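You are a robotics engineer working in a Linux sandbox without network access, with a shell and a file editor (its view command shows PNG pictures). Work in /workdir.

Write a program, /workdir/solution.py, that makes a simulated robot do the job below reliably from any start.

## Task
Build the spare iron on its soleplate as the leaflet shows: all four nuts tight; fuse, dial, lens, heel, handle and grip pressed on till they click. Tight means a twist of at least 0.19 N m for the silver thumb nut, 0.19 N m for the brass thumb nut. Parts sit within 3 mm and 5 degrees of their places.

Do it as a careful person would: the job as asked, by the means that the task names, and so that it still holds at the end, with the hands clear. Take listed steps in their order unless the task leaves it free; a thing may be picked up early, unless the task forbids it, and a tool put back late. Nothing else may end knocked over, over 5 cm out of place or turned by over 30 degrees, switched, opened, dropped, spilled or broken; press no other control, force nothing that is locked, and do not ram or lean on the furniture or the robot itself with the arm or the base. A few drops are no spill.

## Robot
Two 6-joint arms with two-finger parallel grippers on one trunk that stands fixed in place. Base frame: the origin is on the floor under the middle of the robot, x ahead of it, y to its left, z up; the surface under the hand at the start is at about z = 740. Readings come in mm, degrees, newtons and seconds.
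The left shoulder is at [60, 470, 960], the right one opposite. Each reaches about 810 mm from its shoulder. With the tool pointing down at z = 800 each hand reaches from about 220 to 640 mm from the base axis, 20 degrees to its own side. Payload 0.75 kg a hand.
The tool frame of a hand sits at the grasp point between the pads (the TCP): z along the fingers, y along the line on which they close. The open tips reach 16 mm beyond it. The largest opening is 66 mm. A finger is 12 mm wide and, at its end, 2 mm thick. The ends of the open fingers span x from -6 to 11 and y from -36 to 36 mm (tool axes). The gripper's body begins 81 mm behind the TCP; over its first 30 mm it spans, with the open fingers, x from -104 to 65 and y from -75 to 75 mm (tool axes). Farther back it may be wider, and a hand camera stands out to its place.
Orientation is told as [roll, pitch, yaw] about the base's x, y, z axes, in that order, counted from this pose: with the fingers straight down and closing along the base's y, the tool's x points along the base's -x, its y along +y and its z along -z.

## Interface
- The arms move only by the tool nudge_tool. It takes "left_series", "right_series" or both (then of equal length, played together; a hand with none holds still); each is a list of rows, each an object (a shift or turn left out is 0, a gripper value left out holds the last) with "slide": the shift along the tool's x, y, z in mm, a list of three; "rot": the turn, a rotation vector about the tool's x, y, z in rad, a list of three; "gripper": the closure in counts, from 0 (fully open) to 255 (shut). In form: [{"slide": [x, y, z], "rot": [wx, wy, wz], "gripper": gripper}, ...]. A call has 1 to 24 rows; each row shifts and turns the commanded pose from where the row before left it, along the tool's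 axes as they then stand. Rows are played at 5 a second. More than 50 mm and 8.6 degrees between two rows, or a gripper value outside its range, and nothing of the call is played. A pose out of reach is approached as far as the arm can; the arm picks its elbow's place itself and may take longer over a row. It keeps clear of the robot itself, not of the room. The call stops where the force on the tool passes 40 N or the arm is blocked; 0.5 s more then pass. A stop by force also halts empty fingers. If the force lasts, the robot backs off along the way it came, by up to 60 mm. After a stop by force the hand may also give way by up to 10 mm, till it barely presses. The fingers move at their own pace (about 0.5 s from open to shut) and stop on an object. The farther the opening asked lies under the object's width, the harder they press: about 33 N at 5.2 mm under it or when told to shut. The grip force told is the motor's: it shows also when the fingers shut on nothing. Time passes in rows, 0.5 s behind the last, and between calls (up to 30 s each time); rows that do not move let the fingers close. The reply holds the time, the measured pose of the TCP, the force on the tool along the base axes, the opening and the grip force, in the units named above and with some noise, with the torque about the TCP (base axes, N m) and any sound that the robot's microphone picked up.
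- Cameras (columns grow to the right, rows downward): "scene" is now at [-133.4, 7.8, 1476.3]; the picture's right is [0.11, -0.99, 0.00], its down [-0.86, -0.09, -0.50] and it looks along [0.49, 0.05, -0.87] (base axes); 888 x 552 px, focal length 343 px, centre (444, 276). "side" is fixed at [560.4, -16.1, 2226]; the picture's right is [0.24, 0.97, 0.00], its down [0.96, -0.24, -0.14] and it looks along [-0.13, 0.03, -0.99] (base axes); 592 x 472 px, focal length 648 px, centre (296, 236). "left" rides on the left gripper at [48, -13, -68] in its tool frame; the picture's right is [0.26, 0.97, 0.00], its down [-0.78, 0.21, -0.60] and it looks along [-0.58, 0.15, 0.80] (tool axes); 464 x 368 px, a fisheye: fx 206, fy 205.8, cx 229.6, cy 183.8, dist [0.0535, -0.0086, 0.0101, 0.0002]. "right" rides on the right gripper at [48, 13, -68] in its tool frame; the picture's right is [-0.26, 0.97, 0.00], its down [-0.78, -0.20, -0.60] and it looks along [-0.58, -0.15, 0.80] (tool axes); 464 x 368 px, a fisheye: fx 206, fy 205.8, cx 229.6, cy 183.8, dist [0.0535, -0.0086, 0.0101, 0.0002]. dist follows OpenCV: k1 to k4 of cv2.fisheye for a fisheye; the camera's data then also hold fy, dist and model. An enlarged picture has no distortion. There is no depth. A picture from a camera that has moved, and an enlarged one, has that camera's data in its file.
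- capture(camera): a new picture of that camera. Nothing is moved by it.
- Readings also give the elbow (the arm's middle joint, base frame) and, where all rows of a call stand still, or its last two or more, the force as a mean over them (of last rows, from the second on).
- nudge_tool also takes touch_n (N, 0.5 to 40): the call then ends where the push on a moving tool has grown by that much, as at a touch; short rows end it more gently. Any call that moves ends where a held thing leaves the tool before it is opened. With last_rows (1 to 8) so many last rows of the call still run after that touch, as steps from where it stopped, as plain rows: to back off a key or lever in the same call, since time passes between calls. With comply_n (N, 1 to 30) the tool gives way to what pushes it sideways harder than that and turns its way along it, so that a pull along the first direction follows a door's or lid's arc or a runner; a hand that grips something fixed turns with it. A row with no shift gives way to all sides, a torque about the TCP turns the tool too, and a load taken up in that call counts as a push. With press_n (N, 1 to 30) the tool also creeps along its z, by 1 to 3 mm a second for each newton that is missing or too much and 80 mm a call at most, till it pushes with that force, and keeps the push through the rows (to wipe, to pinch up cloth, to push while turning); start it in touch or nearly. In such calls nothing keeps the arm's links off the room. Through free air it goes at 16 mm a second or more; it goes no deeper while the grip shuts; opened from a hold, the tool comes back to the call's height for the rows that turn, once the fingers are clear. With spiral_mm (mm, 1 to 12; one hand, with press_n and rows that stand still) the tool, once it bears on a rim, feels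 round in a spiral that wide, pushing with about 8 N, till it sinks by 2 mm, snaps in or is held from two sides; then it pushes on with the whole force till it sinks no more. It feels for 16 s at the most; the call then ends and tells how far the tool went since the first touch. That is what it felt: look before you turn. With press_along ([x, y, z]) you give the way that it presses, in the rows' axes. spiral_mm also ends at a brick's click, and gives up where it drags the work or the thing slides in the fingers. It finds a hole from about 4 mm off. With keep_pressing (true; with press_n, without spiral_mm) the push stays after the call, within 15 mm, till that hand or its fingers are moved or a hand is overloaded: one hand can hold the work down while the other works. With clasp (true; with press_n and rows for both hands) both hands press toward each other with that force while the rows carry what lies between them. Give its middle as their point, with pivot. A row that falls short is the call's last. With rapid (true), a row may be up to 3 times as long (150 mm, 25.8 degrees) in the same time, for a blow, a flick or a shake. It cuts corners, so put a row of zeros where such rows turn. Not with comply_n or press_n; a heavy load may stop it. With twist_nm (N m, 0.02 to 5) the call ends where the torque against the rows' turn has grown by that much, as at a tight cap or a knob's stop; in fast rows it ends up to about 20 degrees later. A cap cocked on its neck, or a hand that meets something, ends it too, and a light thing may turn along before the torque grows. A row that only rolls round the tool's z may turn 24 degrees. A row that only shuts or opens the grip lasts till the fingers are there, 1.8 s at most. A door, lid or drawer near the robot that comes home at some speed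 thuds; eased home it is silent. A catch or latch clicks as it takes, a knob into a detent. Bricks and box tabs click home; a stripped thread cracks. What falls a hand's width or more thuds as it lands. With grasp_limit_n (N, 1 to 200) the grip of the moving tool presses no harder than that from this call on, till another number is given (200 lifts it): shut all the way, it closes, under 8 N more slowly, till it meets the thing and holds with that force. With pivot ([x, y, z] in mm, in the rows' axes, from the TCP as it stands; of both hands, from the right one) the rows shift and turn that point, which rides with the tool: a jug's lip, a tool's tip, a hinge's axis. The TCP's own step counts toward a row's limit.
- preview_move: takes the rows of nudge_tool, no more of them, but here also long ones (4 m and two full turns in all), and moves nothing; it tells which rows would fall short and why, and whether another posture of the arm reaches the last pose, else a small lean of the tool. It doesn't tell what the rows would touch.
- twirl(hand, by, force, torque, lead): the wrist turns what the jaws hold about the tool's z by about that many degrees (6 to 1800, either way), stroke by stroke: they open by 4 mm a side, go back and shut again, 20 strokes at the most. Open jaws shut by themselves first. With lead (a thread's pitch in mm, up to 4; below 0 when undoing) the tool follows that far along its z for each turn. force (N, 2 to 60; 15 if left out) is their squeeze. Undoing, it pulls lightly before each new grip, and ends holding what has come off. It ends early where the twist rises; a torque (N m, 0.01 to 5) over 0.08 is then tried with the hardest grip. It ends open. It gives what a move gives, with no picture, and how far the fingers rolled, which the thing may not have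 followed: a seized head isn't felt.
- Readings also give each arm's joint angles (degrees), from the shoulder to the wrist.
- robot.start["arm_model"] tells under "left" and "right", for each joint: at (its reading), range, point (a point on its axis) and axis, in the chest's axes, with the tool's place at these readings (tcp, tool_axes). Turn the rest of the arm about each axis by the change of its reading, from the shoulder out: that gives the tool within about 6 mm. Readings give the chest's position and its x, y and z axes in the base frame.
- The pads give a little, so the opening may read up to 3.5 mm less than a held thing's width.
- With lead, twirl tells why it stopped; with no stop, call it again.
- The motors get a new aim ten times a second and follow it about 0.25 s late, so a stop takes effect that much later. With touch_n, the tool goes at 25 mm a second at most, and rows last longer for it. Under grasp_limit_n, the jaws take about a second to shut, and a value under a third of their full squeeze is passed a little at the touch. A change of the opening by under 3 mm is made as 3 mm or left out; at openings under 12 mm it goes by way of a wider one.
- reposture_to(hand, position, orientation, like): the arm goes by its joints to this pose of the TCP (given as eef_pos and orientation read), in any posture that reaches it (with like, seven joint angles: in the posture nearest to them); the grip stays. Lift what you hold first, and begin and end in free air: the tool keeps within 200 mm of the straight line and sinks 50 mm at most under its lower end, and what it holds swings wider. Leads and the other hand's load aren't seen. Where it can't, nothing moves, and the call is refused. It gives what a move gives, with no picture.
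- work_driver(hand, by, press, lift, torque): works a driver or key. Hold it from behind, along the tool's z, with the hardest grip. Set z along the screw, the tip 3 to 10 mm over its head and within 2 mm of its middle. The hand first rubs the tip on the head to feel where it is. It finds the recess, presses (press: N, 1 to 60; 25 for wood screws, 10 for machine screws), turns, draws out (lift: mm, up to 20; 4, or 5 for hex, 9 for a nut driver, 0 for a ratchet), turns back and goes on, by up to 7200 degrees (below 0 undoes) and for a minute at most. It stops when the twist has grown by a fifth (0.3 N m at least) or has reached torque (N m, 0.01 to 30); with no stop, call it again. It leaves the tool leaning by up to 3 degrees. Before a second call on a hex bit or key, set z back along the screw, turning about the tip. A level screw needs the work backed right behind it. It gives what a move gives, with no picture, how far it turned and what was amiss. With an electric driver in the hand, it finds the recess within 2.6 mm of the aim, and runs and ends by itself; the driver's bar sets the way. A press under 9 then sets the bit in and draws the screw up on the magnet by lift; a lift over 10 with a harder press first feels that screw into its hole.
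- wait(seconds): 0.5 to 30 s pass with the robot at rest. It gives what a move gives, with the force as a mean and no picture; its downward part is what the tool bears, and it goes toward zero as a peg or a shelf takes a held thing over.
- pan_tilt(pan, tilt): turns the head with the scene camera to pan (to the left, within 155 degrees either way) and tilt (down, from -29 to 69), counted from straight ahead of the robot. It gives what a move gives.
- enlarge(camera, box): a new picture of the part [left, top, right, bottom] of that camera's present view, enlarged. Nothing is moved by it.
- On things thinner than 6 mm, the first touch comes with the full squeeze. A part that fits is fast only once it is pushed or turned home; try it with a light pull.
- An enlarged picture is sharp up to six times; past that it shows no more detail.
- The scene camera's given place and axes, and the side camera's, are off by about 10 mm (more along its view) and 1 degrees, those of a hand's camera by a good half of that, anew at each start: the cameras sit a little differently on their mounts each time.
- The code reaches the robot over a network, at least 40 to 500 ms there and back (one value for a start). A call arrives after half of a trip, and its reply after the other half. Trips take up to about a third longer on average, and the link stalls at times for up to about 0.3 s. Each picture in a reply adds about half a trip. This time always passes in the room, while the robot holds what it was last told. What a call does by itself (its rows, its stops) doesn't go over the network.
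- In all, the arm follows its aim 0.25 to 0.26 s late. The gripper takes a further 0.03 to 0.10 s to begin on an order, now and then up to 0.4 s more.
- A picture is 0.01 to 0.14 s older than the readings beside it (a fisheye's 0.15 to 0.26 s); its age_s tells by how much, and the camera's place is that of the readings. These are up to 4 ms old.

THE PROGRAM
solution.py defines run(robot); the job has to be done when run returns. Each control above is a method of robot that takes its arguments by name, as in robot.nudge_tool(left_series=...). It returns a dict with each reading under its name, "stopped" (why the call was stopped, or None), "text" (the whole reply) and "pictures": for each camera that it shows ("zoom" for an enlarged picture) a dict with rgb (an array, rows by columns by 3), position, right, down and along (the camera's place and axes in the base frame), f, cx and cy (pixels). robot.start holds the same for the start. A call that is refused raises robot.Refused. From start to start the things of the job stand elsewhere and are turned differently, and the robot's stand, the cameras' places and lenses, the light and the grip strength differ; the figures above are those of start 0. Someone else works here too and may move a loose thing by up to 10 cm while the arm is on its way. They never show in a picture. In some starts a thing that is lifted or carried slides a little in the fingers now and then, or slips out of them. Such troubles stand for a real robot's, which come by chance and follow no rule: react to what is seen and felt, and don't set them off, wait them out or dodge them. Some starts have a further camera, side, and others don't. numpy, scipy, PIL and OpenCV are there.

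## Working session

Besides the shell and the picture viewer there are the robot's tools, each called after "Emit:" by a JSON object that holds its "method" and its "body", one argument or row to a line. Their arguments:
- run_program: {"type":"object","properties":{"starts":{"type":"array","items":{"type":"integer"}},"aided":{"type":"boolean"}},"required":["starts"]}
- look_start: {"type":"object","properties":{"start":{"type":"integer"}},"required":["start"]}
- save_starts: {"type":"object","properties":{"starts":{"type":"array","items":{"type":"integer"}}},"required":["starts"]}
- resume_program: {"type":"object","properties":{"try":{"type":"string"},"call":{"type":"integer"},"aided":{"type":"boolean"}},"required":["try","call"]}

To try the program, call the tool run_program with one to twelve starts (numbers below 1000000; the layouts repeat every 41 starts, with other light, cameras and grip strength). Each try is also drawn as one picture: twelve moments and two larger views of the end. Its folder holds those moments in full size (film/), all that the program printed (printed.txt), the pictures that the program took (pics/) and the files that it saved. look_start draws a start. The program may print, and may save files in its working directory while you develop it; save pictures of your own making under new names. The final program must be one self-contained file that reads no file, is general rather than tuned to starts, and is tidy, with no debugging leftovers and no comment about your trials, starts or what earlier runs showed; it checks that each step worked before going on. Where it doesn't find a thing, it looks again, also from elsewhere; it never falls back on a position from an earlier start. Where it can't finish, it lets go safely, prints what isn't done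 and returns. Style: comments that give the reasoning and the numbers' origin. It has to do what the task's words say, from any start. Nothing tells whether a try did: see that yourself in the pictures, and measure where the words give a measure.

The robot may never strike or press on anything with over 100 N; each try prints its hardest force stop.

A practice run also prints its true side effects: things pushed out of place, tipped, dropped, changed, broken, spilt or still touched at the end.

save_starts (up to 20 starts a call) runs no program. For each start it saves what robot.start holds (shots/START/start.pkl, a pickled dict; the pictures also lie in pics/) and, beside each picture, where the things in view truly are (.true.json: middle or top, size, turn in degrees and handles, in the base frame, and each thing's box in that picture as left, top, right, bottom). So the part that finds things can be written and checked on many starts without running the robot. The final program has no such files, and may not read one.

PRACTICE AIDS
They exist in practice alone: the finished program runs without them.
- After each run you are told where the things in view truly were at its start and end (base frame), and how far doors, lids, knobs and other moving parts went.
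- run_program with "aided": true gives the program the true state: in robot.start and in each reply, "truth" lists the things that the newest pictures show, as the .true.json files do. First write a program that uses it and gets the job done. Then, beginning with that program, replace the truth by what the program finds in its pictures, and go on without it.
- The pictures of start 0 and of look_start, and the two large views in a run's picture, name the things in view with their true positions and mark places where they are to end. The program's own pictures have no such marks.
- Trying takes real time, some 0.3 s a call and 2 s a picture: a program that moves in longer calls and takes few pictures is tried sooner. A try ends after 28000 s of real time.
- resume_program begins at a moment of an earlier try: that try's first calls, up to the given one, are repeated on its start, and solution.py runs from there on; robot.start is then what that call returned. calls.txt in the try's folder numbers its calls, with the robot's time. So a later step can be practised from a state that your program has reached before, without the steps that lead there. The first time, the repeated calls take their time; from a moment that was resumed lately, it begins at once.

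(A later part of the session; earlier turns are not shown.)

```bash
cd /workdir; cat src/70_task.py
```

```text
# ---------------------------------------------------------------------------------------------------------------------
# Handling parts
# ---------------------------------------------------------------------------------------------------------------------

def is_at_jig(point):
    return abs(point[0]) < 140 and abs(point[1]) < 90


class Hands:
    """The two arms at the bench: looking at parts, taking them and setting them down."""

    def __init__(self, robot):
        self.robot = robot
        self.arms = [Arm(robot, side) for side in ("left", "right")]
        self.scene, self.active = Scene(Head(robot)), None
        self.tried = []  # the poses at which the fingers have reached for parts
        self.handled = None  # the part last reached for
        self.held = self.grasp = None  # the part in the fingers
        self.in_hand = self.as_taken = None  # its pose in the tool's axes, now and when the fingers shut

    # Getting about ------------------------------------------------------------------------------------------------

    def prepare(self, kinds):
        """Finds the bench and a part of each of the kinds, and calibrates the arms."""
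        for arm in self.arms:
            arm.start_up()
        self.scene.head.find_bench()
        unseen = self.scene.survey(kinds)
        for arm in self.arms:
            arm.base = self.scene.head.base
            self.calibrate(arm)
        for kind in unseen:
            self.search_by_hand(kind)

    def use(self, arm):
        """One arm works at a time; the other waits out of the way."""
        if self.active not in (None, arm):
            self.go(self.active.parked)
        self.active = arm

    def go(self, goal, opening=None):
        """Takes the working arm, with what it holds, to a pose or to joint angles."""
        arm = self.active
        load = None if self.held is None else apply(self.in_hand, self.held.shape.cloud(5.0))
        travel(arm, goal if goal.ndim == 1 else arm.joints(goal), self.scene.room(self.held), load, opening)

    def view_from(self, point, distance, direction, clear=15):
        """Brings the camera to look at a point from a distance, as nearly along a direction as it can."""
        arm = self.active
        poses, q = stances(arm, np.asarray(point, float), distance)
        merit = unit(point - (poses @ arm.mount)[:, :3, 3]) @ unit(direction) - 0.02 * abs(q - arm.q).max(1)
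        merit -= 0.1 * (joint_room(q) < rad(8))
        room = self.scene.room()
        for k in np.argsort(-merit):
            if room.hand_gap(poses[k], OPEN, 8) > clear:
                self.go(q[k], OPEN)
                return True
        return False

    def outward(self, point, swing=0, dip=45):
        """The direction to a point from the working arm's shoulder, swung aside and dipping by so many degrees."""
        way = point - apply(self.active.base, self.active.shoulder[:3, 3])
        return (rot_z(math.atan2(way[1], way[0]) + rad(swing)) @ rot_y(rad(dip)))[:3, 0]

    def calibrate(self, arm):
        """Finds the camera's mount, then looks at the jig from several sides to learn where the hand truly is."""
        self.use(arm)
        point, mounted, good = np.array([-25.0 * arm.way, 0, 40]), False, 0
        for distance, swing, dip in ((280, 0, 45), (200, 50, 40), (200, -50, 40), (170, 20, 70), (200, 0, 35), (170, -30, 65)):
            if good < 4 and self.view_from(point, distance, self.outward(point, swing, dip), 15 if good else 45):
                mounted = mounted or arm.find_mount()
                good += mounted and arm.sight(self.scene.bench, [arm.look()], self.scene.screens())
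        note("calibrated", arm.side, good, (arm.mount - arm.told_mount)[:3, 3])
        if good < 2:
            raise Trouble(f"the {arm.side} camera does not find its fingers and the jig")

    # Looking ------------------------------------------------------------------------------------------------------

    def views_of(self, points, margin=10):
        """An enlarged and a wide view from where the hand stands, with the arm's calibration brought up to date."""
        arm = self.active
        arm.steady()
        views = [arm.zoom(points, margin), arm.look()]
        if self.held is not None:
            self.held.T = arm.tool() @ self.in_hand
        # Over the jig only the jig counts: the work may have shifted it, or a board.
        at_jig = is_at_jig(np.mean(points, 0))
        for stray in (1, 8) if at_jig else (1,):
            if arm.sight(self.scene.stand if at_jig else self.scene.bench, views, self.scene.screens(), 2 if stray == 1 else 6, stray):
                break
        return views

    def examine(self, part):
        """Fits a part to what the hand's camera shows. False if it is not where it was thought to be."""
        views = self.views_of(part.points(), 20)
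        screens = [self.active.blinds(), *self.scene.screens(part), (SOLE, np.eye(4))]
        found = locate(views, part.shape, part.T, part.doubt, screens, 4, 0.5)
        note("examine", part, found, views)
        # A right fit has a support of 0.5 to 0.9. A poorer one of a loose part has to agree with another view.
        enough = 0.33 if part.fitted else 0.4 if part.glimpsed else 0.5
        if found.support < 0.58 and not part.fitted:  # it may lie in another way than it seemed to
            other = Trial(views[0], self.scene, screens).try_at(part.kind, part.middle(), thorough=True)
            note("trial", part, other, views)
            other = fit(views, part.shape, other.T, doubt(2, 4), screens)
            if other.count > 60 and other.support > found.support + 0.08:
                found, enough = other, 0.5
        if found.count < 50 or found.support < 0.33 or not part.fitted and self.scene.buried(part.shape, found.T):
            return False
        if found.support < enough:
            part.T, part.glimpsed = found.T, True
            part.doubt = doubt(1.5, 5) + along_sight(part.middle(), views[0].T[:3, 3], 5)
            return False
        if not part.fitted:
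            found = tell_apart(views, part.kind, found, screens, loyalty=1.0)
            part.studied |= found.evidence > 1
        part.T, part.glimpsed, part.examined = found.T, True, True
        for other in self.scene.loose():  # the fingers will pass close by its neighbours
            if other is not part and not part.fitted and np.linalg.norm(other.points() - part.middle(), axis=1).min() < 70:
                found = locate(views[::-1], other.shape, other.T, other.doubt, [screens[0], *self.scene.screens(other)], 2, 0.5)
                note("neighbour", other, found.support, found.count, found.step[:3], np.degrees(found.step[3:]))
                if found.support > 0.45 and found.count > 60:
                    other.T = found.T
        return True

    def examine_from_about(self, part, swings=(0, 60, -60, 25)):
        """Looks at a part from one side after another, till it is seen."""
        return any(self.view_from(part.middle(), 120 + part.shape.radius, self.outward(part.middle(), swing, 50))
                   and self.examine(part) for swing in swings)

    def study(self, part):
        """Some parts' outlines hardly show on which side their holes or pins are, so these are looked for on each side."""
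        for double in part.kind.doubles:
            inward = (part.T @ double)[:3, 2]
            if not part.studied and abs(inward[2]) < 0.5 and self.view_from(part.middle(), 140, inward - 0.8 * UP):
                before = part.T
                self.examine(part)
                part.studied |= before[:3, 2] @ part.T[:3, 2] < 0.5
        part.studied = True

    def lookout(self, hover):
        """A pose near the hover from which the jig shows much better past the held part, or None if there is no need."""
        arm, room = self.active, self.scene.room(self.held)

        def worth(T):
            """The squared pixels that the edges in sight move with a mm of the hand, along the worse axis."""
            arm.wide.T = T @ arm.mount
            screens = [(fingers(arm.width), T), (self.held.shape, T @ self.in_hand), *self.scene.screens(self.held)]
            edges = Edges(arm.wide, self.scene.stand, np.eye(4), screens, 1500)
            return (edges.slopes(np.eye(4), np.zeros(3))[:, :2] ** 2).sum(0).min() if len(edges) else 0

        if worth(hover) > 35:  # enough for a third of a mm
            return None
        poses = np.array([shift(step) @ hover for step in itertools.product((0, -60, 60), (0, -70, 50), (0, 35, 70))])
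        clear = np.minimum(room.hand_gap(poses, arm.width, 8), room.gap(poses @ self.in_hand, self.held.shape.cloud(5.0), 8))
        best = max([hover, *poses[(clear > 15) & (joint_room(arm.joints(poses)) > rad(3))]],
                   key=lambda T: worth(T) / (1 + np.linalg.norm(T - hover) / 150))
        note("lookout", self.held, worth(hover), worth(best), (best - hover)[:3, 3])
        return best if worth(best) > 2 * worth(hover) else None

    def look_round(self, kind=None, near=None):
        """Surveys the table anew, with the arms out of the way. False if a part of a kind is wanted, and not found."""
        self.use(None)
        return not self.scene.survey([kind] if kind else []) or self.search_by_hand(kind, near)

    def search_by_hand(self, kind, near=None):
        """Looks for a part with the hands' cameras, all over the table but first near a point."""
        spots = [np.array([x, y, 10.0]) for x in range(-480, 481, 160) for y in (-140, 20, 180)]
        if near is not None:
            spots = [near * (1, 1, 0.5), *sorted(spots, key=lambda spot: np.linalg.norm(spot - near))]
        for spot in spots:
            self.use(self.arms[int(spot[0] > 0)])
            if self.view_from(spot, 240, self.outward(spot, 0, 75), 30):
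                view = plan_view(self.views_of(spot + ring(circle(120, n=8), 0), 0)[:1], spot[:2] - 140, spot[:2] + 140)
                if not Search(view, self.scene, [self.active.blinds()]).find([kind]):
                    note("found by hand", kind, self.scene.parts[-1].middle(), self.scene.parts[-1].T[2, :3])
                    return True
        return False

    # Taking and leaving -------------------------------------------------------------------------------------------

    def pick(self, part, route):
        """Takes a part by the route's grasp. False if a closer look calls for a new plan."""
        self.use(self.arms[route.arm])
        self.handled = part
        if not part.studied and any(abs((part.T @ double)[2, 2]) < 0.5 for double in part.kind.doubles):
            self.study(part)
            return False
        arm, grasp, planned = self.active, route.grasp, part.T
        hover = shift(0, 0, HOVER) @ part.T @ route.skew @ route.hold @ shift(0, 0, -grasp.slide)
        self.go(hover, OPEN if self.scene.room(part).hand_gap(hover, OPEN, 5) > 5 else route.width + PLAY)
        if not self.examine(part):
            if not self.examine_from_about(part):
                raise Missing(f"the {part.name} is not where it was")
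            self.go(hover)
        part.doubt = doubt(1.5, 3)
        T, room = part.T @ route.skew @ route.hold, self.scene.room(part)
        rise = needed_rise(room, T, route.width, grasp.slack)[0]
        if np.linalg.norm(part.T[:3, 3] - planned[:3, 3]) > 8 or skew_between(planned, part.T) > 10 or rise > grasp.slack + 1:
            return False
        self.tried.append(T)
        T = shift(0, 0, min(rise, grasp.slack)) @ T
        openings = np.minimum(route.width + np.array([22, 14, PLAY, LEAST_PLAY]), OPEN)
        opening = next((width for width in openings if room.hand_gap(T, width) > 0), openings[-1])
        before = T @ shift(0, 0, -grasp.slide)
        above = np.clip(part.points()[:, 2].max() - apply(before, TIP)[2], 0, 25) + 8
        arm.line(shift(0, 0, above) @ before, 80, opening=opening)
        arm.settle(shift(0, 0, above - 3) @ before, within=1.2 if opening > route.width + PLAY else 0.7)
        short = arm.lower(before, end=-0.5, stride=4)
        if grasp.slide and short < grasp.slack + 2:
            arm.line(T, 40)
            arm.settle(T)
        note("grasp", part, short, arm.offset(T), opening, np.degrees(arm.q))
        if short > grasp.slack + 2:
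            self.tried += [T] * 2
            raise Trouble(f"something is in the way of the fingers at the {part.name}")
        arm.grip(0)
        note("width", part, arm.width, grasp.width)
        if not -5 < arm.width - grasp.width < 4.5 or arm.squeeze < 5:
            arm.grip(opening)
            self.tried += [T] * 2
            raise Trouble(f"the fingers did not shut on the {part.name}")
        # The fingers draw the part to the middle between them.
        in_hand = inv(arm.tool()) @ part.T @ route.skew
        self.in_hand = self.as_taken = shift(0, -apply(in_hand @ route.hold, TIP)[1], 0) @ in_hand
        self.held, self.grasp = part, grasp
        if room.gap(part.T, part.shape.cloud(4.0), 0) < -4 and not part.kind.heavy:
            arm.draw_off(apply(self.in_hand, (0, 0, 0)), part.shape.radius)
        self.lift(30)
        self.check_hold([arm.zoom(self.held_points())])
        return True

    def held_points(self):
        return apply(self.active.tool() @ self.in_hand, self.held.shape.points)

    def holding(self):
        return self.held is not None and self.active.width > self.grasp.width - 5

    def lift(self, least):
        """Lifts the held part straight up, clear of any peg, stud or neighbour. One that does not come up is put back."""
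        arm, part, level = self.active, self.held, self.active.tool()[2, 3]
        for _ in range(3):
            height = max(least, 12 - self.scene.room(part).gap(arm.tool() @ self.in_hand, part.shape.cloud(4.0), 6))
            if height <= 0 or arm.hoist(height, part.kind.weight):
                return
            if not part.kind.heavy or is_at_jig(part.middle()):
                break
            # What the shoulder can't raise at full stretch, it can after sliding it nearer.
            arm.line(shift(-30 * self.outward(part.middle(), 0, 0)) @ arm.tool(), 40)
        arm.lower(arm.tool(), end=level - arm.tool()[2, 3] - 12, stride=6)
        self.release()
        raise Trouble(f"the {part.name} does not come up")

    def check_hold(self, views, firm=True):
        """Finds how the held part sits between the fingers. It can slide and swing only along their faces."""
        arm, part = self.active, self.held
        tool = arm.tool(views[0].q)
        part.T = tool @ self.in_hand
        if not self.holding():
            raise Missing(f"the {part.name} slipped out of the fingers")
        to_middle, best = lever(part.middle() - apply(tool, TIP)), Fit(part.T, -1)
        for slid in (2, 6, 12):
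            if best.support < (0.42 if slid < 10 else 0.3):
                covariance = to_middle @ doubt((slid, 0.6, slid), (2.5, 3 * slid, 2.5), tool) @ to_middle.T
                found = locate(views, part.shape, part.T, covariance, [arm.blinds()], 2 + slid, 0.45)
                best = found if found.support > best.support + 0.12 else best
        note("hold", part, best, views)
        if best.support > 0.28:
            part.T, self.in_hand = best.T, inv(tool) @ best.T
        elif firm and best.count > 100:
            raise Trouble(f"the {part.name} is not seen to sit in the fingers as it should")
        moved = self.in_hand @ inv(self.as_taken)
        slid = apply(moved, TIP) - TIP  # the fingers lap a part by 6 mm or more, so it has less room to slide out than aside
        if firm and (slid[2] > 5 or np.linalg.norm(slid) > 10 or np.linalg.norm(vector_of(moved)) > rad(25)):
            raise Trouble(f"the {part.name} has slid in the fingers")

    def best_twin(self, T, above, drop, ahead=()):
        """The twin of pose T at which the held part is best put down, or None. It may be let go of drop mm too high.
        ahead lists turns (degrees, clockwise) that the hand had best be able to make from there."""
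        arm, twins = self.active, self.held.kind.twins
        poses = T @ twins @ inv(self.in_hand)
        rises, costs = needed_rise(self.scene.room(self.held), poses, self.grasp.width, drop)
        costs = costs + strain(arm, poses, above, 0) + 0.15 * abs(arm.joints(poses) - arm.q).max(1)
        for angle in ahead:
            costs += np.minimum(strain(arm, turn(-rad(angle) * UP, T[:3, 3]) @ poses, 0, 0), 2)
        costs[rises > drop + 2] = np.inf
        return twins[costs.argmin()] if np.isfinite(costs.min()) else None

    def withdraw(self):
        """Lifts the hand straight up till it has room to open fully."""
        arm = self.active
        arm.rise(max(HOVER, 8 - self.scene.room().hand_gap(arm.tool(), OPEN, 4)))

    def release(self):
        """Opens the fingers no wider than there is room for, and lifts the hand clear."""
        arm, part, room = self.active, self.held, self.scene.room(self.held)
        part.T = arm.tool() @ self.in_hand
        openings = np.minimum(self.grasp.width + np.array([18, 12, PLAY, LEAST_PLAY]), OPEN)
        arm.load = 0.0
        arm.relax()  # a hand that still pushes would drop past the part as the fingers open
        arm.grip(next((width for width in openings if room.hand_gap(arm.tool(), width) > -1), openings[-1]))
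        self.held = None
        if self.grasp.slide:
            arm.line(arm.tool() @ shift(0, 0, -self.grasp.slide), 60)
        self.withdraw()

    def set_down(self, rest, drop=3):
        """Sets the held part down at a resting place, from drop mm above it at most. False if the hand can't get there."""
        arm, part = self.active, self.held
        for T in releases(part.kind, rest):
            twin = self.best_twin(T, HOVER, drop)
            if twin is not None:
                break
        else:
            return False
        self.go(shift(0, 0, 20) @ T @ twin @ inv(self.in_hand))
        self.check_hold(self.views_of(self.held_points()), firm=False)
        goal = T @ twin @ inv(self.in_hand)
        rise = needed_rise(self.scene.room(part), goal, self.grasp.width, drop)[0]
        arm.line(shift(0, 0, rise + 9) @ goal, 60)
        arm.lower(goal, end=max(rise - 1, -0.5))
        self.release()
        part.T, part.doubt = rest @ twin, doubt((2, 2, 0.4), (1, 1, 5))
        return True

    def put_aside(self, shun=None):
        """Sets the held part down on the nearest free ground (but well away from a part to shun), turned as little as
        may be, to be taken anew."""
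        arm, part = self.active, self.held
        self.lift(0)
        here = arm.tool() @ self.in_hand

        def effort(T):
            tilt = min(angle_between(here[2, :3], up) for up in (T @ part.kind.twins)[:, 2, :3])
            near = shun is not None and np.linalg.norm(T[:3, 3] - shun.middle()) < part.shape.radius + shun.shape.radius + 60
            return np.linalg.norm(T[:2, 3] - here[:2, 3]) + 300 * tilt + 1000 * near

        places = sorted(resting_places(part.kind, self.scene.room(part)), key=effort)
        if not any(self.set_down(T, drop) for drop in (3, 9) for T in places):
            raise Trouble(f"there is no place to set the {part.name} down")

    def let_go(self):
        """Frees the hand. A part that is not on its guides is put aside or, failing that, straight down."""
        if not self.held.fitted:
            try:
                return self.put_aside()
            except Trouble:
                if not self.holding():
                    raise
            arm = self.active
            gap = self.scene.room(self.held).gap(arm.tool() @ self.in_hand, self.held.shape.cloud(4.0), 0)
            arm.lower(arm.tool(), end=-gap, stride=6)
            self.held.doubt = doubt(6, 10)
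        self.release()

    def make_way(self, part, goal):
        """For a part that no hand can take: has a closer look, moves the neighbour that is in the way, or shoves it."""
        self.handled = part
        if not part.examined:
            self.use(self.arms[int(part.middle()[0] > 0)])
            if not self.examine_from_about(part):
                raise Missing(f"the {part.name} is not where it was")
            return
        others = [other for other in self.scene.loose() if other is not part]
        for other in sorted(others, key=lambda other: np.linalg.norm(other.points() - part.middle(), axis=1).min())[:4]:
            route = (plan(part, self.arms, self.scene.room(part, other), self.tried, goal)
                     and plan(other, self.arms, self.scene.room(other), self.tried))
            if route:
                note("make way", other)
                if self.pick(other, route):
                    self.put_aside(part)
                return
        self.shove(part)
        raise Missing(f"no hand can get at the {part.name}")

    def shove(self, part):
        """Draws a part nearer to the robot, or turns it, by its side, with the shut fingertips."""
        self.use(min(self.arms, key=lambda arm: np.linalg.norm(apply(arm.base, arm.shoulder[:3, 3]) - part.middle())))
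        arm, found = self.active, plan_shove(part, self.active, self.scene.room(part))
        if found is not None:
            start, end, move = found
            note("shove", part, part.middle(), apply(start, TIP), apply(end, TIP), apply(move, part.middle()), np.degrees(vector_of(move)[2]))
            self.go(shift(0, 0, HOVER) @ start, 0)
            self.views_of(part.points())
            arm.line(shift(0, 0, 10) @ start, 60)
            arm.lower(start, stride=4)
            arm.line(end, 30)
            note("shoved", part, arm.offset(end))
            arm.line(blend(end, start, 0.15), 30)
            part.T = move @ part.T
            self.withdraw()
```

```bash
cd /workdir; cat src/40_arm.py; cat dev/e16.py
```

```text
# ---------------------------------------------------------------------------------------------------------------------
# The arms. All poses here are true poses in the bench's axes; joint angles are those that the motors read.
# ---------------------------------------------------------------------------------------------------------------------

# Links, from robot.start["arm_model"]: the upper arm is cranked, 300 mm along and 60 mm across.
UPPER_ARM, CRANK, FOREARM, HAND = math.hypot(300, 60), math.atan2(60, 300), 300.0, 199.8
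DOWN = np.diag([-1.0, 1.0, -1.0])  # the tool's axes at roll, pitch and yaw 0
# A little inside the real ranges (the shoulder's ends at 70), and away from a straight elbow (11) and wrist (0).
JOINT_RANGE = np.radians([[-120, 120], [-80, 69], [28, 155], [-130, 130], [7, 120], [-171, 171]])
STIFFNESS = np.array([150, 500, 400, 150, 115, 30]) * 1e3  # N mm per radian, from pressing on the table


def spin(axis, angles):
    """Rotation matrices about y (1) or z (2) for an array of angles."""
    R = np.zeros((*np.shape(angles), 3, 3))
    i, j = (axis + 1) % 3, (axis + 2) % 3
    R[..., axis, axis] = 1
    R[..., i, i] = R[..., j, j] = np.cos(angles)
    R[..., j, i] = np.sin(angles)
    R[..., i, j] = -R[..., j, i]
    return R


def forward(q):
    """The tool's pose from the shoulder, for one set of joint angles or an array of them."""
    q = np.moveaxis(np.asarray(q), -1, 0)
    waist = spin(2, q[0])
    forearm = waist @ spin(1, q[1] + q[2])
    T = np.zeros((*q.shape[1:], 4, 4))
    T[..., :3, :3] = forearm @ spin(2, q[3]) @ spin(1, q[4]) @ spin(2, q[5])
    T[..., :3, 3] = UPPER_ARM * (waist @ spin(1, q[1] + CRANK))[..., 2] + FOREARM * forearm[..., 2] + HAND * T[..., :3, 2]
    T[..., 3, 3] = 1
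    return T


def inverse(T):
    """The joint angles (elbow up, wrist bent down) for poses from the shoulder. Toward a pose that is beyond
    reach the arm stretches till its elbow is 14 degrees from straight."""
    x, y, z = np.moveaxis(T[..., :3, 3] - HAND * T[..., :3, 2], -1, 0)
    bend = np.arccos(np.clip((x * x + y * y + z * z - UPPER_ARM ** 2 - FOREARM ** 2) / (2 * UPPER_ARM * FOREARM), -1, 0.97))
    waist, elbow = np.arctan2(y, x), bend + CRANK
    shoulder = np.arctan2(np.hypot(x, y), z) - np.arctan2(FOREARM * np.sin(bend), UPPER_ARM + FOREARM * np.cos(bend)) - CRANK
    M = np.swapaxes(spin(2, waist) @ spin(1, shoulder + elbow), -1, -2) @ T[..., :3, :3]
    return np.stack([waist, shoulder, elbow, np.arctan2(M[..., 1, 2], M[..., 0, 2]),
                     np.arccos(np.clip(M[..., 2, 2], -1, 1)), np.arctan2(M[..., 2, 1], -M[..., 2, 0])], -1)


def wrist_radius(q):
    return UPPER_ARM * np.sin(q[..., 1] + CRANK) + FOREARM * np.sin(q[..., 1] + q[..., 2])


def range_left(q):
    """How far (radians) the joint nearest to the end of its range is from it; negative beyond it."""
    return np.minimum(q - JOINT_RANGE[:, 0], JOINT_RANGE[:, 1] - q).min(-1)


def joint_room(q):
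    """The same, where the wrist must also clear the trunk: it stays 135 mm ahead of the shoulders, at 100 mm a radian."""
    return np.minimum(range_left(q), (wrist_radius(q) * np.cos(q[..., 0]) - 135) / 100)


def eased(length):
    """Fractions of a way that is so many full rows long: it starts within two rows and stops within three."""
    for n in itertools.count(1):
        k = np.arange(n)
        steps = np.minimum(1, np.minimum((k + 1) / 2, (n - k) / 3))
        if steps.sum() >= length:
            return np.cumsum(steps) / steps.sum()


class Trouble(Exception):
    """A step did not go as planned."""


class Missing(Trouble):
    """A part is not where it was thought to be."""


class Arm:
    """One arm with its hand camera.

    The readings are some degrees off the true pose. A Kalman filter learns why from every picture of the bench. Its
    state is the offset of each joint, the part of that which changes with posture, the sag of three joints, and small
    errors in the places of the shoulder and of the tool.
    """
    OFFSETS, LOCAL, SAG, SHOULDER, TOOL = slice(0, 6), slice(6, 12), slice(12, 15), slice(15, 21), slice(21, 27)
    LOCAL_SPREAD = np.radians([0.08, 0.1, 0.1, 0.2, 0.2, 0.2])

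    def __init__(self, robot, side):
        self.robot, self.side = robot, side
        self.way = 1 if side == "left" else -1
        self.shoulder = shift(60, 470 * self.way, 960)
        self.base = shift(0, 0, -TABLE_Z)  # the robot's base in the bench's axes, once the bench is found
        self.state = np.zeros(27)
        self.covariance = np.diag(np.square([*np.radians([1, 1.3, 1.3, 2.3, 2, 2.3]), *self.LOCAL_SPREAD,
                                             *np.radians([0.7, 0.7, 0.7]), 16, 16, 2, *np.radians([0.15, 0.15, 1]),
                                             0.5, 0.5, 0.5, *np.radians([0.3, 0.3, 0.3])]))
        self.clicked = False  # whether a click has been heard since this was last reset
        self.read(robot.start)
        self.aim, self.last_seen = self.q.copy(), self.q.copy()
        self.moving = np.ones(6)  # the way each joint was last driven
        self.adrift = False  # whether the robot has changed the commanded pose by itself
        self.shifts = 0  # the calls that have shifted the commanded pose since it was last set
        self.load = 0.0  # the weight (N) for which the commands make up
        self.wide = View(robot.start["pictures"][side])
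        self.backdrop = self.wide.rgb
        self.told_mount = self.mount = inv(self.shoulder @ forward(self.q)) @ self.wide.T

    # Where the tool is --------------------------------------------------------------------------------------------

    def read(self, reply):
        told = pose(Rotation.from_euler("xyz", reply[self.side + "_orientation"], degrees=True).as_matrix() @ DOWN,
                    reply[self.side + "_eef_pos"])
        self.q = inverse(inv(self.shoulder) @ told)
        self.width, self.squeeze = reply[self.side + "_width"], reply[self.side + "_finger_force"]
        self.force = self.base[:3, :3] @ reply[self.side + "_force"]
        self.torque = self.base[:3, :3] @ reply[self.side + "_torque"]
        self.clicked |= "snap" in reply["text"]
        self.reply = reply

    def nearness(self, q):
        """How much of the posture's own error, as last seen, still holds at q."""
        return np.exp(-np.linalg.norm((q - self.last_seen) * [1, 1, 1, 0.5, 0.5, 0.3], axis=-1, keepdims=True) / 0.35)

    def joint_errors(self, q, state):
        errors = state[self.OFFSETS] + self.nearness(q) * state[self.LOCAL]
        pitch = q[..., 1] + q[..., 2]
        errors[..., [1, 2, 4]] += state[self.SAG] * np.stack([wrist_radius(q) / 500 - 1, np.sin(pitch) - 1,
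                                                              np.sin(pitch + q[..., 4])], -1)
        return errors

    def tool(self, q=None, state=None):
        q, state = self.q if q is None else q, self.state if state is None else state
        return (from_six(state[self.SHOULDER]) @ self.base @ self.shoulder @ forward(q + self.joint_errors(q, state))
                @ from_six(state[self.TOOL]))

    def joints(self, T):
        """The joint angles that put the tool at T (one pose or an array of them)."""
        true = inverse(inv(from_six(self.state[self.SHOULDER]) @ self.base @ self.shoulder) @ T
                       @ inv(from_six(self.state[self.TOOL])))
        return true - self.joint_errors(true - self.joint_errors(true, self.state), self.state)

    def sensitivity(self, point):
        """How the hand's true pose (shift at a point, turn) changes with each number of the filter's state."""
        back = inv(self.tool())
        moves = [shift(-point) @ self.tool(state=self.state + 1e-5 * e) @ back @ shift(point) for e in np.eye(27)]
        return np.array([six(move) for move in moves]).T / 1e-5

    def uncertainty(self, point):
        """The covariance of the hand's true pose, about a point."""
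        keep = np.ones(27)
        keep[self.LOCAL] = near = self.nearness(self.q)[0]
        self.state, self.last_seen = self.state * keep, self.q.copy()
        self.covariance = self.covariance * np.outer(keep, keep)
        self.covariance[self.LOCAL, self.LOCAL] += np.diag(self.LOCAL_SPREAD ** 2) * max(1 - near ** 2, 0.01)
        J = self.sensitivity(point)
        return J @ self.covariance @ J.T

    def learn(self, found, landmark):
        """Takes in the fit of a landmark. It seemed displaced by as much as the hand truly is the other way."""
        J = self.sensitivity(landmark.middle)
        prior = np.linalg.inv(J @ self.covariance @ J.T)
        gain = self.covariance @ J.T @ prior
        self.state = self.state - gain @ found.step
        self.covariance = self.covariance - gain @ (np.linalg.inv(prior) - np.linalg.inv(prior + found.information)) @ gain.T

    # Looking ------------------------------------------------------------------------------------------------------

    def find_mount(self):
        """Finds where the camera truly sits (up to 20 mm from where it is said to) from the open fingers in its pictures.
        They are black, so the brightest that each pixel has been shows them against a pale background."""
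        picture, shape = self.robot.capture(camera=self.side)["pictures"][self.side], fingers(self.width)
        self.wide = View(picture)
        self.backdrop = np.maximum(self.backdrop, self.wide.rgb)
        # The fingers' creases can be taken for their outline, so the search goes by their silhouette alone.
        silhouette, view = (View({**picture, "rgb": rgb}, self.wide.gains)
                            for rgb in (np.dstack([cv2.subtract(self.backdrop.max(2), 70)] * 3), self.backdrop))
        silhouette.T = view.T = self.told_mount

        def borne_out(T):
            """The share of the fingertips' outline that has a paler picture outside it than inside."""
            edges = Edges(view, shape, T, count=1500)
            tips = edges.outline & (edges.X[:, 2] > -15)
            inner, outer = (view.colours((edges.p + way * edges.normals)[None])[0].mean(1) for way in (-2, 2))
            return (tips & (outer > 1.5 * inner + 10)).sum() / max(tips.sum(), 20)

        found = max((locate([silhouette], shape, shift(view.T[:3, :3] @ guess), doubt(4, 0.5), tries=1, enough=1, count=500)
                     for guess in itertools.product((-9, 0, 9), (-9, 0, 9), (-18, -6, 6, 18))),
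                    key=lambda candidate: candidate.support + (candidate.count and borne_out(candidate.T)))
        found = fit([view], shape, found.T, doubt(4, 0.5), reaches=(4, 3), count=500, prior=np.eye(4))
        note("mount", self.side, found.support, borne_out(found.T), apply(found.T, TIP) - TIP)
        if not found.count or borne_out(found.T) < 0.9:
            return False
        self.mount = inv(found.T) @ self.told_mount
        return True

    def take(self, picture):
        """A view from a picture of this hand's camera, whose told place also gives the newest joint angles."""
        view = View(picture, self.wide.gains)
        self.q = inverse(inv(self.shoulder) @ view.T @ inv(self.told_mount))
        view.q, view.T = self.q, self.tool() @ self.mount
        return view

    def look(self):
        return self.take(self.robot.capture(camera=self.side)["pictures"][self.side])

    def zoom(self, points, margin=10):
        """An enlarged view of points, at 5.5 pixels to the mm at most: finer than that, knurls hide the outlines."""
        self.wide.T = self.tool() @ self.mount
        p = np.clip(self.wide.project(points), 0, self.wide.size)
        least = self.wide.size[0] * self.wide.f[0] / 5.5 / np.linalg.norm(np.mean(points, 0) - self.wide.T[:3, 3])
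        side = float(np.clip(max(np.ptp(p, axis=0).max() + 2 * margin, least), 78, 300))
        low = np.clip((p.min(0) + p.max(0) - side) / 2, 0, self.wide.size - side)
        reply = self.robot.enlarge(camera=self.side, box=[int(b) for b in (*low, *(low + side))])
        return self.take(reply["pictures"]["zoom"])

    def blinds(self):
        """The fingers, as a screen for this hand's pictures."""
        return fingers(self.width), self.tool()

    def sight(self, landmark, views, screens, tries=6, stray=0.0):
        """Fits a landmark to the views and, if they bear it out, corrects the filter and the views' poses by it.
        It lies loose, and may have strayed by so many mm. The hand then takes its bearings from where it is now."""
        leeway = np.zeros(27)
        leeway[self.SHOULDER] = np.square([stray, stray, 0, 0, 0, stray / 300])
        self.covariance = self.covariance + np.diag(leeway)
        covariance = self.uncertainty(landmark.middle)
        for view in views:
            view.T = self.tool(view.q) @ self.mount
        found = locate(views, landmark, np.eye(4), covariance, [self.blinds(), *screens], tries, count=500)
        note("sight", "", found.support, found.count, found.step[:3], np.degrees(found.step[3:]), found.surprise)
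        # The farther it may have strayed, the more it takes to rule out a chance fit.
        if found.support < (0.5 if stray > 2 else 0.4) or found.count < (160 if stray > 2 else 60) or found.surprise > 40:
            self.covariance = self.covariance - np.diag(leeway)
            return False
        self.learn(found, landmark)
        for view in views:
            view.T = self.tool(view.q) @ self.mount
        return True

    # Moving -------------------------------------------------------------------------------------------------------

    @staticmethod
    def lag(q, moving=0):
        """How far the command must lead each joint: gravity's sag, and friction the way the joint is moving.
        Both grow at the shoulder with the arm's reach. Measured by moving each joint to and fro."""
        reach = wrist_radius(q)
        sag = np.radians([0, -0.2 - 0.0025 * reach, -0.35, 0, -0.05, 0])
        return sag + moving * np.radians([0.14, 0.42 + 0.0014 * reach, 0.35, 0.17, 0.25, 0.17])

    @staticmethod
    def give(q, point):
        """How far each joint gives way to a newton that pushes a point of the tool up, and how far (mm) that point."""
        heights = forward(q + 1e-5 * np.eye(7, 6))[:, 2] @ (*point, 1)
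        levers = (heights[:6] - heights[6]) / 1e-5
        return levers / STIFFNESS, levers @ (levers / STIFFNESS)

    def command(self, q, moving=0, push=0.0, point=TIP):
        """The angles to command for the joints to be at q, moving one way or the other, and for a push down."""
        return q + self.lag(q, moving) + self.give(q, point)[0] * (self.load - push)

    def play(self, aims, opening=None, **options):
        """Commands the joint angles, a set per row. Returns why the robot stopped, or None."""
        rows, here, longest = [], forward(self.aim), 3 if options.get("rapid") else 1
        for there in forward(np.array(aims)):
            move = inv(here) @ there
            pieces = math.ceil(max(np.linalg.norm(move[:3, 3]) / 49, np.linalg.norm(vector_of(move)) / rad(8.5), 1e-9) / longest)
< truncated lines 270-293 >
...m, self.adrift, self.shifts = aim, False, 0

    def start_up(self):
        """Parks beside the robot, out of the head camera's view of the bench."""
        self.parked = inverse(inv(self.shoulder) @ pose(DOWN, (230, 520 * self.way, 1050)))
        self.place_by_joints(self.parked)

    def regain_command(self):
        """A stop leaves the commanded pose some mm from the reading. A move to where the tool is sets it anew."""
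        try:
            self.place_by_joints(self.command(self.q), like=self.reply[self.side + "_joint angles"])
        except self.robot.Refused:
            self.adrift = True

    def follow(self, path, opening=None, push=0, **options):
        """Follows a path of joint angles, leading them by their lag. A new opening is made before the move."""
        if range_left(np.array(path)).min() < rad(-3.5):
            raise Trouble("a move would leave the arm's reach")
        aims, previous = [] if opening is None else [self.aim], self.q
        for q in path:
            self.moving = np.where(abs(q - previous) > rad(0.004), np.sign(q - previous), self.moving)
            aims.append(self.command(q, self.moving, push))
            previous = q
        return self.play(aims, opening, **options)

    def timed(self, waypoints, speed, pace=7.3):
        """Rows along waypoints in joint space, at a speed in mm a second and a pace in degrees a row."""
        waypoints = np.array(waypoints)
        poses = forward(waypoints)
        turns = Rotation.from_matrix(np.swapaxes(poses[:-1, :3, :3], 1, 2) @ poses[1:, :3, :3]).magnitude()
        lengths = np.maximum(np.linalg.norm(np.diff(poses[:, :3, 3], axis=0), axis=1) / (speed / 5),
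                             np.maximum(turns, abs(np.diff(waypoints, axis=0)).max(1) * 0.7) / rad(pace))
        along = np.concatenate([[0], np.cumsum(lengths + 1e-9)])
        return np.column_stack([np.interp(eased(along[-1]) * along[-1], along, joint) for joint in waypoints.T])

    def line(self, T, speed=100, **options):
        """Goes straight to a pose."""
        here = self.tool()
        return self.follow(self.timed(self.joints(np.array([blend(here, T, t) for t in np.linspace(0, 1, 9)])), speed), **options)

    def rise(self, height, speed=80):
        return self.line(shift(0, 0, height) @ self.tool(), speed)

    def hoist(self, height, weight):
        """Lifts a load of so many newtons. Friction may call for 5 more. False if it does not come up even so."""
        goal, self.load = shift(0, 0, height) @ self.tool(), weight
        stopped = self.line(goal, 80)
        note("hoist0", "", self.offset(goal))
        while not stopped and self.offset(goal)[2] < -5 and self.load < weight + 5:
            self.load = min(self.load + (-self.offset(goal)[2] - 2) / self.give(self.q, TIP)[1], weight + 5)
            stopped = self.line(goal, 80)
        note("hoist", "", self.load, self.offset(goal), wrist_radius(self.q), np.hypot(*forward(self.q)[:2, 3]), stopped)
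        self.load = weight
        return not stopped and self.offset(goal)[2] >= -5.5

    def draw_off(self, point, radius):
        """Raises a part by 12 mm off a peg. A pull aside would jam it there, so it goes by short, well-aimed steps,
        and is wiggled if it lags behind them."""
        start = self.tool()
        for height in (3, 6, 9, 12):
            self.step(shift(0, 0, height) @ start)
            note("draw", "", height, self.offset(start, point))
            if self.offset(start, point)[2] < height - 3.5:
                self.stir(shift(0, 0, height) @ start, point, radius, 1.5, push=-4)

    def step(self, T, push=0.0, point=TIP, lead=1.0):
        """One row toward a pose close by, pushing down at a point of the tool with so many newtons. lead is the share
        of the joints' friction that is made up for."""
        q = self.joints(T)
        self.moving = lead * np.clip((q - push * self.give(q, point)[0] - self.q) / rad(0.06), -1, 1)
        return self.play([self.command(q, self.moving, push, point)])

    def offset(self, T, point=TIP):
        """How far a point of the tool is from where it would be at pose T."""
        return apply(self.tool(), point) - apply(T, point)

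    def settle(self, T, point=TIP, within=0.7, rounds=4):
        """Trims the pose sideways. Each small move lands within about 0.8 mm, so it may take a few."""
        for _ in range(rounds):
            off = self.offset(T, point)
            if np.hypot(*off[:2]) < within and abs(off[2]) < 2.5:
                break
            self.step(T)

    def lower(self, T, point=TIP, end=0.0, stride=3.0, push=0.0, search=()):
        """Lets the tool down in strides till it is at the height end above pose T, and returns the height reached.

        Friction in the joints drowns the force reading, so a touch shows only as strides that make no headway. The
        tool then pushes, and slides to each of the sideways shifts in search, till it sinks again or all are tried.
        """
        lowest = height = self.offset(T, point)[2]
        stalls, side = 0, np.zeros(2)
        while height > end + 0.8 and stalls < 2 + (len(search) + 1 if push else 0):
            if stalls < 2:
                stopped = self.step(shift(*side, max(lowest - stride, end) - 1.5 * stalls) @ T)
            else:
                side = side if stalls == 2 else search[stalls - 3]
                stopped = self.step(shift(*side, min(height, lowest + 1) - 1) @ T, push, point)
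            height = self.offset(T, point)[2]
            if stopped:
                break
            stalls = 0 if height < lowest - (0.6 if stalls < 2 else 1.5) else stalls + 1
            lowest = min(lowest, height) if stalls < 3 else lowest
        return height

    def stir(self, T, point, radius, reach, push=5):
        """Wiggles a part (of that radius, at a point of the tool) that is caught on an edge, pushing it down lightly.
        It is drawn to and fro through its aim in ever new directions, reach mm each way, and twisted by as much."""
        height, beats = self.offset(T, point)[2] - 0.3 * push, 2 * math.pi * (np.arange(18) + 1)
        poses = [shift(0, 0, height) @ shift(rot_z(beat / 26 + reach)[:3, 0] * reach * math.sin(beat / 6))
                 @ turn(UP * reach / max(radius, 50) * math.sin(beat / 9), apply(T, point)) @ T for beat in beats]
        return self.follow(self.joints(np.array(poses)), push=push)

    def relax(self):
        """Commands the pose that the tool has, so that it neither pushes nor creeps."""
        self.play([self.command(self.q)])

    def steady(self):
        """Holds still in free air. The commanded pose drifts by a mm in a hundred calls, so now and then it is set anew."""
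        if self.shifts > 20:
            self.regain_command()
        else:
            self.relax()

    def grip(self, opening):
        """Opens or shuts the fingers with the arm relaxed. A stop by force halts them, and they are then told again."""
        for _ in range(3):
            if not self.play([self.command(self.q)] * 2, opening):
                return


def pointing(at, heading, lean, roll=0.0):
    """A tool pose whose fingertips are at a point, leaning toward a heading. At roll 0 the camera is underneath."""
    return shift(at) @ rot_z(heading) @ rot_y(-lean) @ pose(DOWN) @ rot_z(roll) @ shift(-TIP)


# ---------------------------------------------------------------------------------------------------------------------
# The head camera
# ---------------------------------------------------------------------------------------------------------------------

def top_view(view, xs, ys, z):
    """The colours that a view shows on a level grid (rows along y), and where it shows any."""
    X, Y = np.meshgrid(xs, ys)
    p = view.project(np.dstack([X, Y, np.full_like(X, z)]))
    return view.colours(p), view.inside(p, 1)


class Head:
    def __init__(self, robot):
        self.robot = robot
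        self.wide = self.base = None

    def find_bench(self):
        """Finds the bench, and so the robot's base in the bench's axes. Other head angles are tried if need be."""
        for pan, tilt in ((0, 50), (0, 42), (12, 52), (-12, 52), (0, 60)):
            self.robot.pan_tilt(pan=pan, tilt=tilt)
            view = self.wide = View(self.robot.capture(camera="scene")["pictures"]["scene"])
            guess = self.rough_bench(view)
            found = locate([view], BENCH, guess, doubt(12, (1, 1, 2.5)), tries=6, enough=0.6, count=600)
            if found.support > 0.4 and found.count > 300:
                # The table is level and its height known; the rest of the fit's pose is the camera's error.
                level = shift(*found.T[:2, 3], TABLE_Z) @ rot_z(math.atan2(found.T[1, 0], found.T[0, 0]))
                view.T, self.base = inv(found.T) @ view.T, inv(level)
                return
        raise Trouble("the jig and its boards are not in sight")

    @staticmethod
    def rough_bench(view, cell=6):
        """Slides and turns the pattern of two wooden boards with the slate jig between them over the table."""
        xs, ys = np.arange(-300, 1300, cell, float), np.arange(-900, 900, cell, float)
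        colours, seen = top_view(view, xs, ys, TABLE_Z + BOARD_TOP)
        picture = ((likeness(colours, np.array(WOOD)) - likeness(colours, np.array(SLATE))) * seen).astype(np.float32)
        half = 85
        X, Y = np.meshgrid(*[np.arange(-half, half + 1) * cell] * 2)
        best = (-np.inf,)
        for yaw in np.radians(np.arange(-180, 180, 3)):
            x, y = X * math.cos(yaw) + Y * math.sin(yaw), Y * math.cos(yaw) - X * math.sin(yaw)
            beyond = np.maximum(abs(abs(x) - 305) - 150, abs(y + 20) - 165)  # distance outside the nearer board
            pattern = (beyond < 0) * 1.0 - (beyond > 0) * (beyond < 30) - (abs(x) < 128) * (abs(y) < 80) * 1.5
            scores = cv2.matchTemplate(picture, pattern.astype(np.float32), cv2.TM_CCORR)
            row, column = np.unravel_index(scores.argmax(), scores.shape)
            best = max(best, (scores[row, column], xs[column + half], ys[row + half], yaw))
        return shift(best[1], best[2], TABLE_Z) @ rot_z(best[3])

    def enlarge(self, middle, width):
        """An enlarged view, so many pixels of the wide one across, about one of its pixels."""
        size = np.minimum(self.wide.size * width / self.wide.size[0], self.wide.size)
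        low = np.clip(middle - size / 2, 0, self.wide.size - size)
        reply = self.robot.enlarge(camera="scene", box=[int(b) for b in (*low, *(low + size))])
        view = View(reply["pictures"]["zoom"], self.wide.gains)
        view.T = self.wide.T
        return view

    def zoom(self, points, margin=8):
        p = self.wide.project(points)
        extent = (np.ptp(p, axis=0) + 2 * margin) / self.wide.size
        return self.enlarge((p.min(0) + p.max(0)) / 2, self.wide.size[0] * max(*extent, 1 / 6))
RNG=np.random.default_rng(START+5)
TRUE={'fuse':'red fuse','lens':'orange lamp lens','terminal block':'white terminal block','hood':'cream hood'}
def truth_of(job,*names):
    job.robot.capture(camera=job.active.side)
    return [[(np.array(x['centre']),x['tilt']) for x in job.robot.last if x['name']==TRUE.get(n)][:1] for n in names]
def give3(q,point):
    pts=(forward(q+1e-5*np.eye(7,6))@(*point,1))[:,:3]; return (pts[:6]-pts[6])/1e-5/STIFFNESS[:,None]
def builtin(arm,n,r):
    down=arm.tool()[:3,:3].T@(0,0,-1); t0=arm.reply['clock']
    arm.read(arm.robot.nudge_tool(**{arm.side+'_series':[{'slide':[0,0,0]}]*2},press_n=n,spiral_mm=r,press_along=down.round(4).tolist()))
    txt=' '.join(l for l in arm.reply['text'].splitlines() if not l.startswith(('left_','right_','chest','head','clock')))[:330]
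    note('builtin','',arm.reply['clock']-t0,arm.force,txt)
    arm.aim=arm.q.copy()
def drag(arm,goal,point):
    top=arm.offset(goal,point)[2]; a=np.linspace(0,1,37)**.5; P=np.column_stack([3.8*a*np.cos(a*15),3.8*a*np.sin(a*15),0*a])
    for k in range(1,37,4):
        aims=[]
        for j in range(k,k+4):
            q=arm.joints(shift(P[j]+(top-1)*UP)@goal); prev=arm.joints(shift(P[j-1]+(top-1)*UP)@goal); F=1.5*unit(P[j]-P[j-1])-4*UP
            aims.append(arm.command(q,np.clip((q-prev)/rad(.03),-1,1))+give3(q,point)@(arm.base[:3,:3].T@F))
        arm.play(aims); o=arm.offset(goal,point); note(' drag','',P[k+3],o); 
        if o[2]<top-1.8: break
def peck(arm,goal,point):
    top=arm.offset(goal,point)[2]
    for a in np.arange(6)*math.pi/3:
        G=shift(2.4*math.cos(a),2.4*math.sin(a),0)@goal
        arm.step(shift(0,0,top+3)@goal); arm.step(shift(0,0,top+2.5)@G); arm.step(shift(0,0,top-1)@G,5,point)
        o=arm.offset(goal,point); note(' peck','',(G-goal)[:3,3],o)
        if o[2]<top-1.8: break
_enter=Job.enter
def enter_exp(self,step,goal,point,rise):
    arm=self.active
    if step.name not in EXP.get(START,()) or getattr(step,'exp',0): return _enter(self,step,goal,point,rise)
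    step.exp=1
    def tell(tag):
        o=arm.offset(goal,point); t=truth_of(self,step.name,step.guide)
        note('EXP',step,tag,o,'true',t[0] and t[1] and ((t[0][0][0]-t[1][0][0]).round(1),t[0][0][1]),arm.clicked)
    for m in (('none','s4','drag','s4','peck','s6','drag','s4','peck','final') if step.name!='grip' else ('none','s4','drag','s4','peck','final')):
        a=RNG.uniform(0,6.28); G=shift(np.array([math.cos(a),math.sin(a),0])*(0 if m=='none' else 3.0))@goal
        arm.settle(shift(0,0,step.entry+4)@G,point)
        arm.lower(G,point,-1,2.0); tell(m+' touch')
        if m in('s4','s6','final'): builtin(arm,20 if m=='final' else 3,6 if m=='s6' else 4)
        elif m=='drag': drag(arm,G,point)
        elif m=='peck': peck(arm,G,point)
        else: arm.step(shift(0,0,arm.offset(G,point)[2]-1)@G,5,point)
        tell(m+' after')
        if m in('s4','s6','final'): arm.regain_command()
        if arm.clicked: return True
        h=arm.offset(goal,point)[2]; here=arm.tool()
        for up in (3,6,10): arm.step(shift(0,0,up)@here)
        arm.line(shift(0,0,step.entry+7)@goal,40)
    return _enter(self,step,goal,point,rise)
Job.enter=enter_exp
_go=Hands.go; DROPPED={}
def go_drop(self,goal,opening=None):
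    part,arm=self.held,self.active
    if part is None or DROPPED.get(part.name,0)>=DROPS.get(START,[]).count(part.name): return _go(self,goal,opening)
    DROPPED[part.name]=DROPPED.get(part.name,0)+1
    load=apply(self.in_hand,part.shape.cloud(5.0))
    path=arm.timed(way_to(arm,goal if goal.ndim==1 else arm.joints(goal),self.scene.room(part),load,arm.width),85 if arm.load>5 else 140)
    f=min(RNG.uniform(.15,1.25),1); k=min(int(f*len(path)),len(path)-1)
    arm.follow(path[:max(k,1)]); note('DROP',part,f,apply(arm.tool()@self.in_hand,part.shape.middle))
    if f==1: arm.line(shift(*RNG.normal(0,4,2),0)@arm.tool())
    arm.follow(path[k:k+3] if f<1 else [arm.q],min(self.grasp.width+10,66)); arm.rise(15); arm.grip(0)
    raise Missing('the part slipped out of the fingers (test)')
Hands.go=go_drop
```

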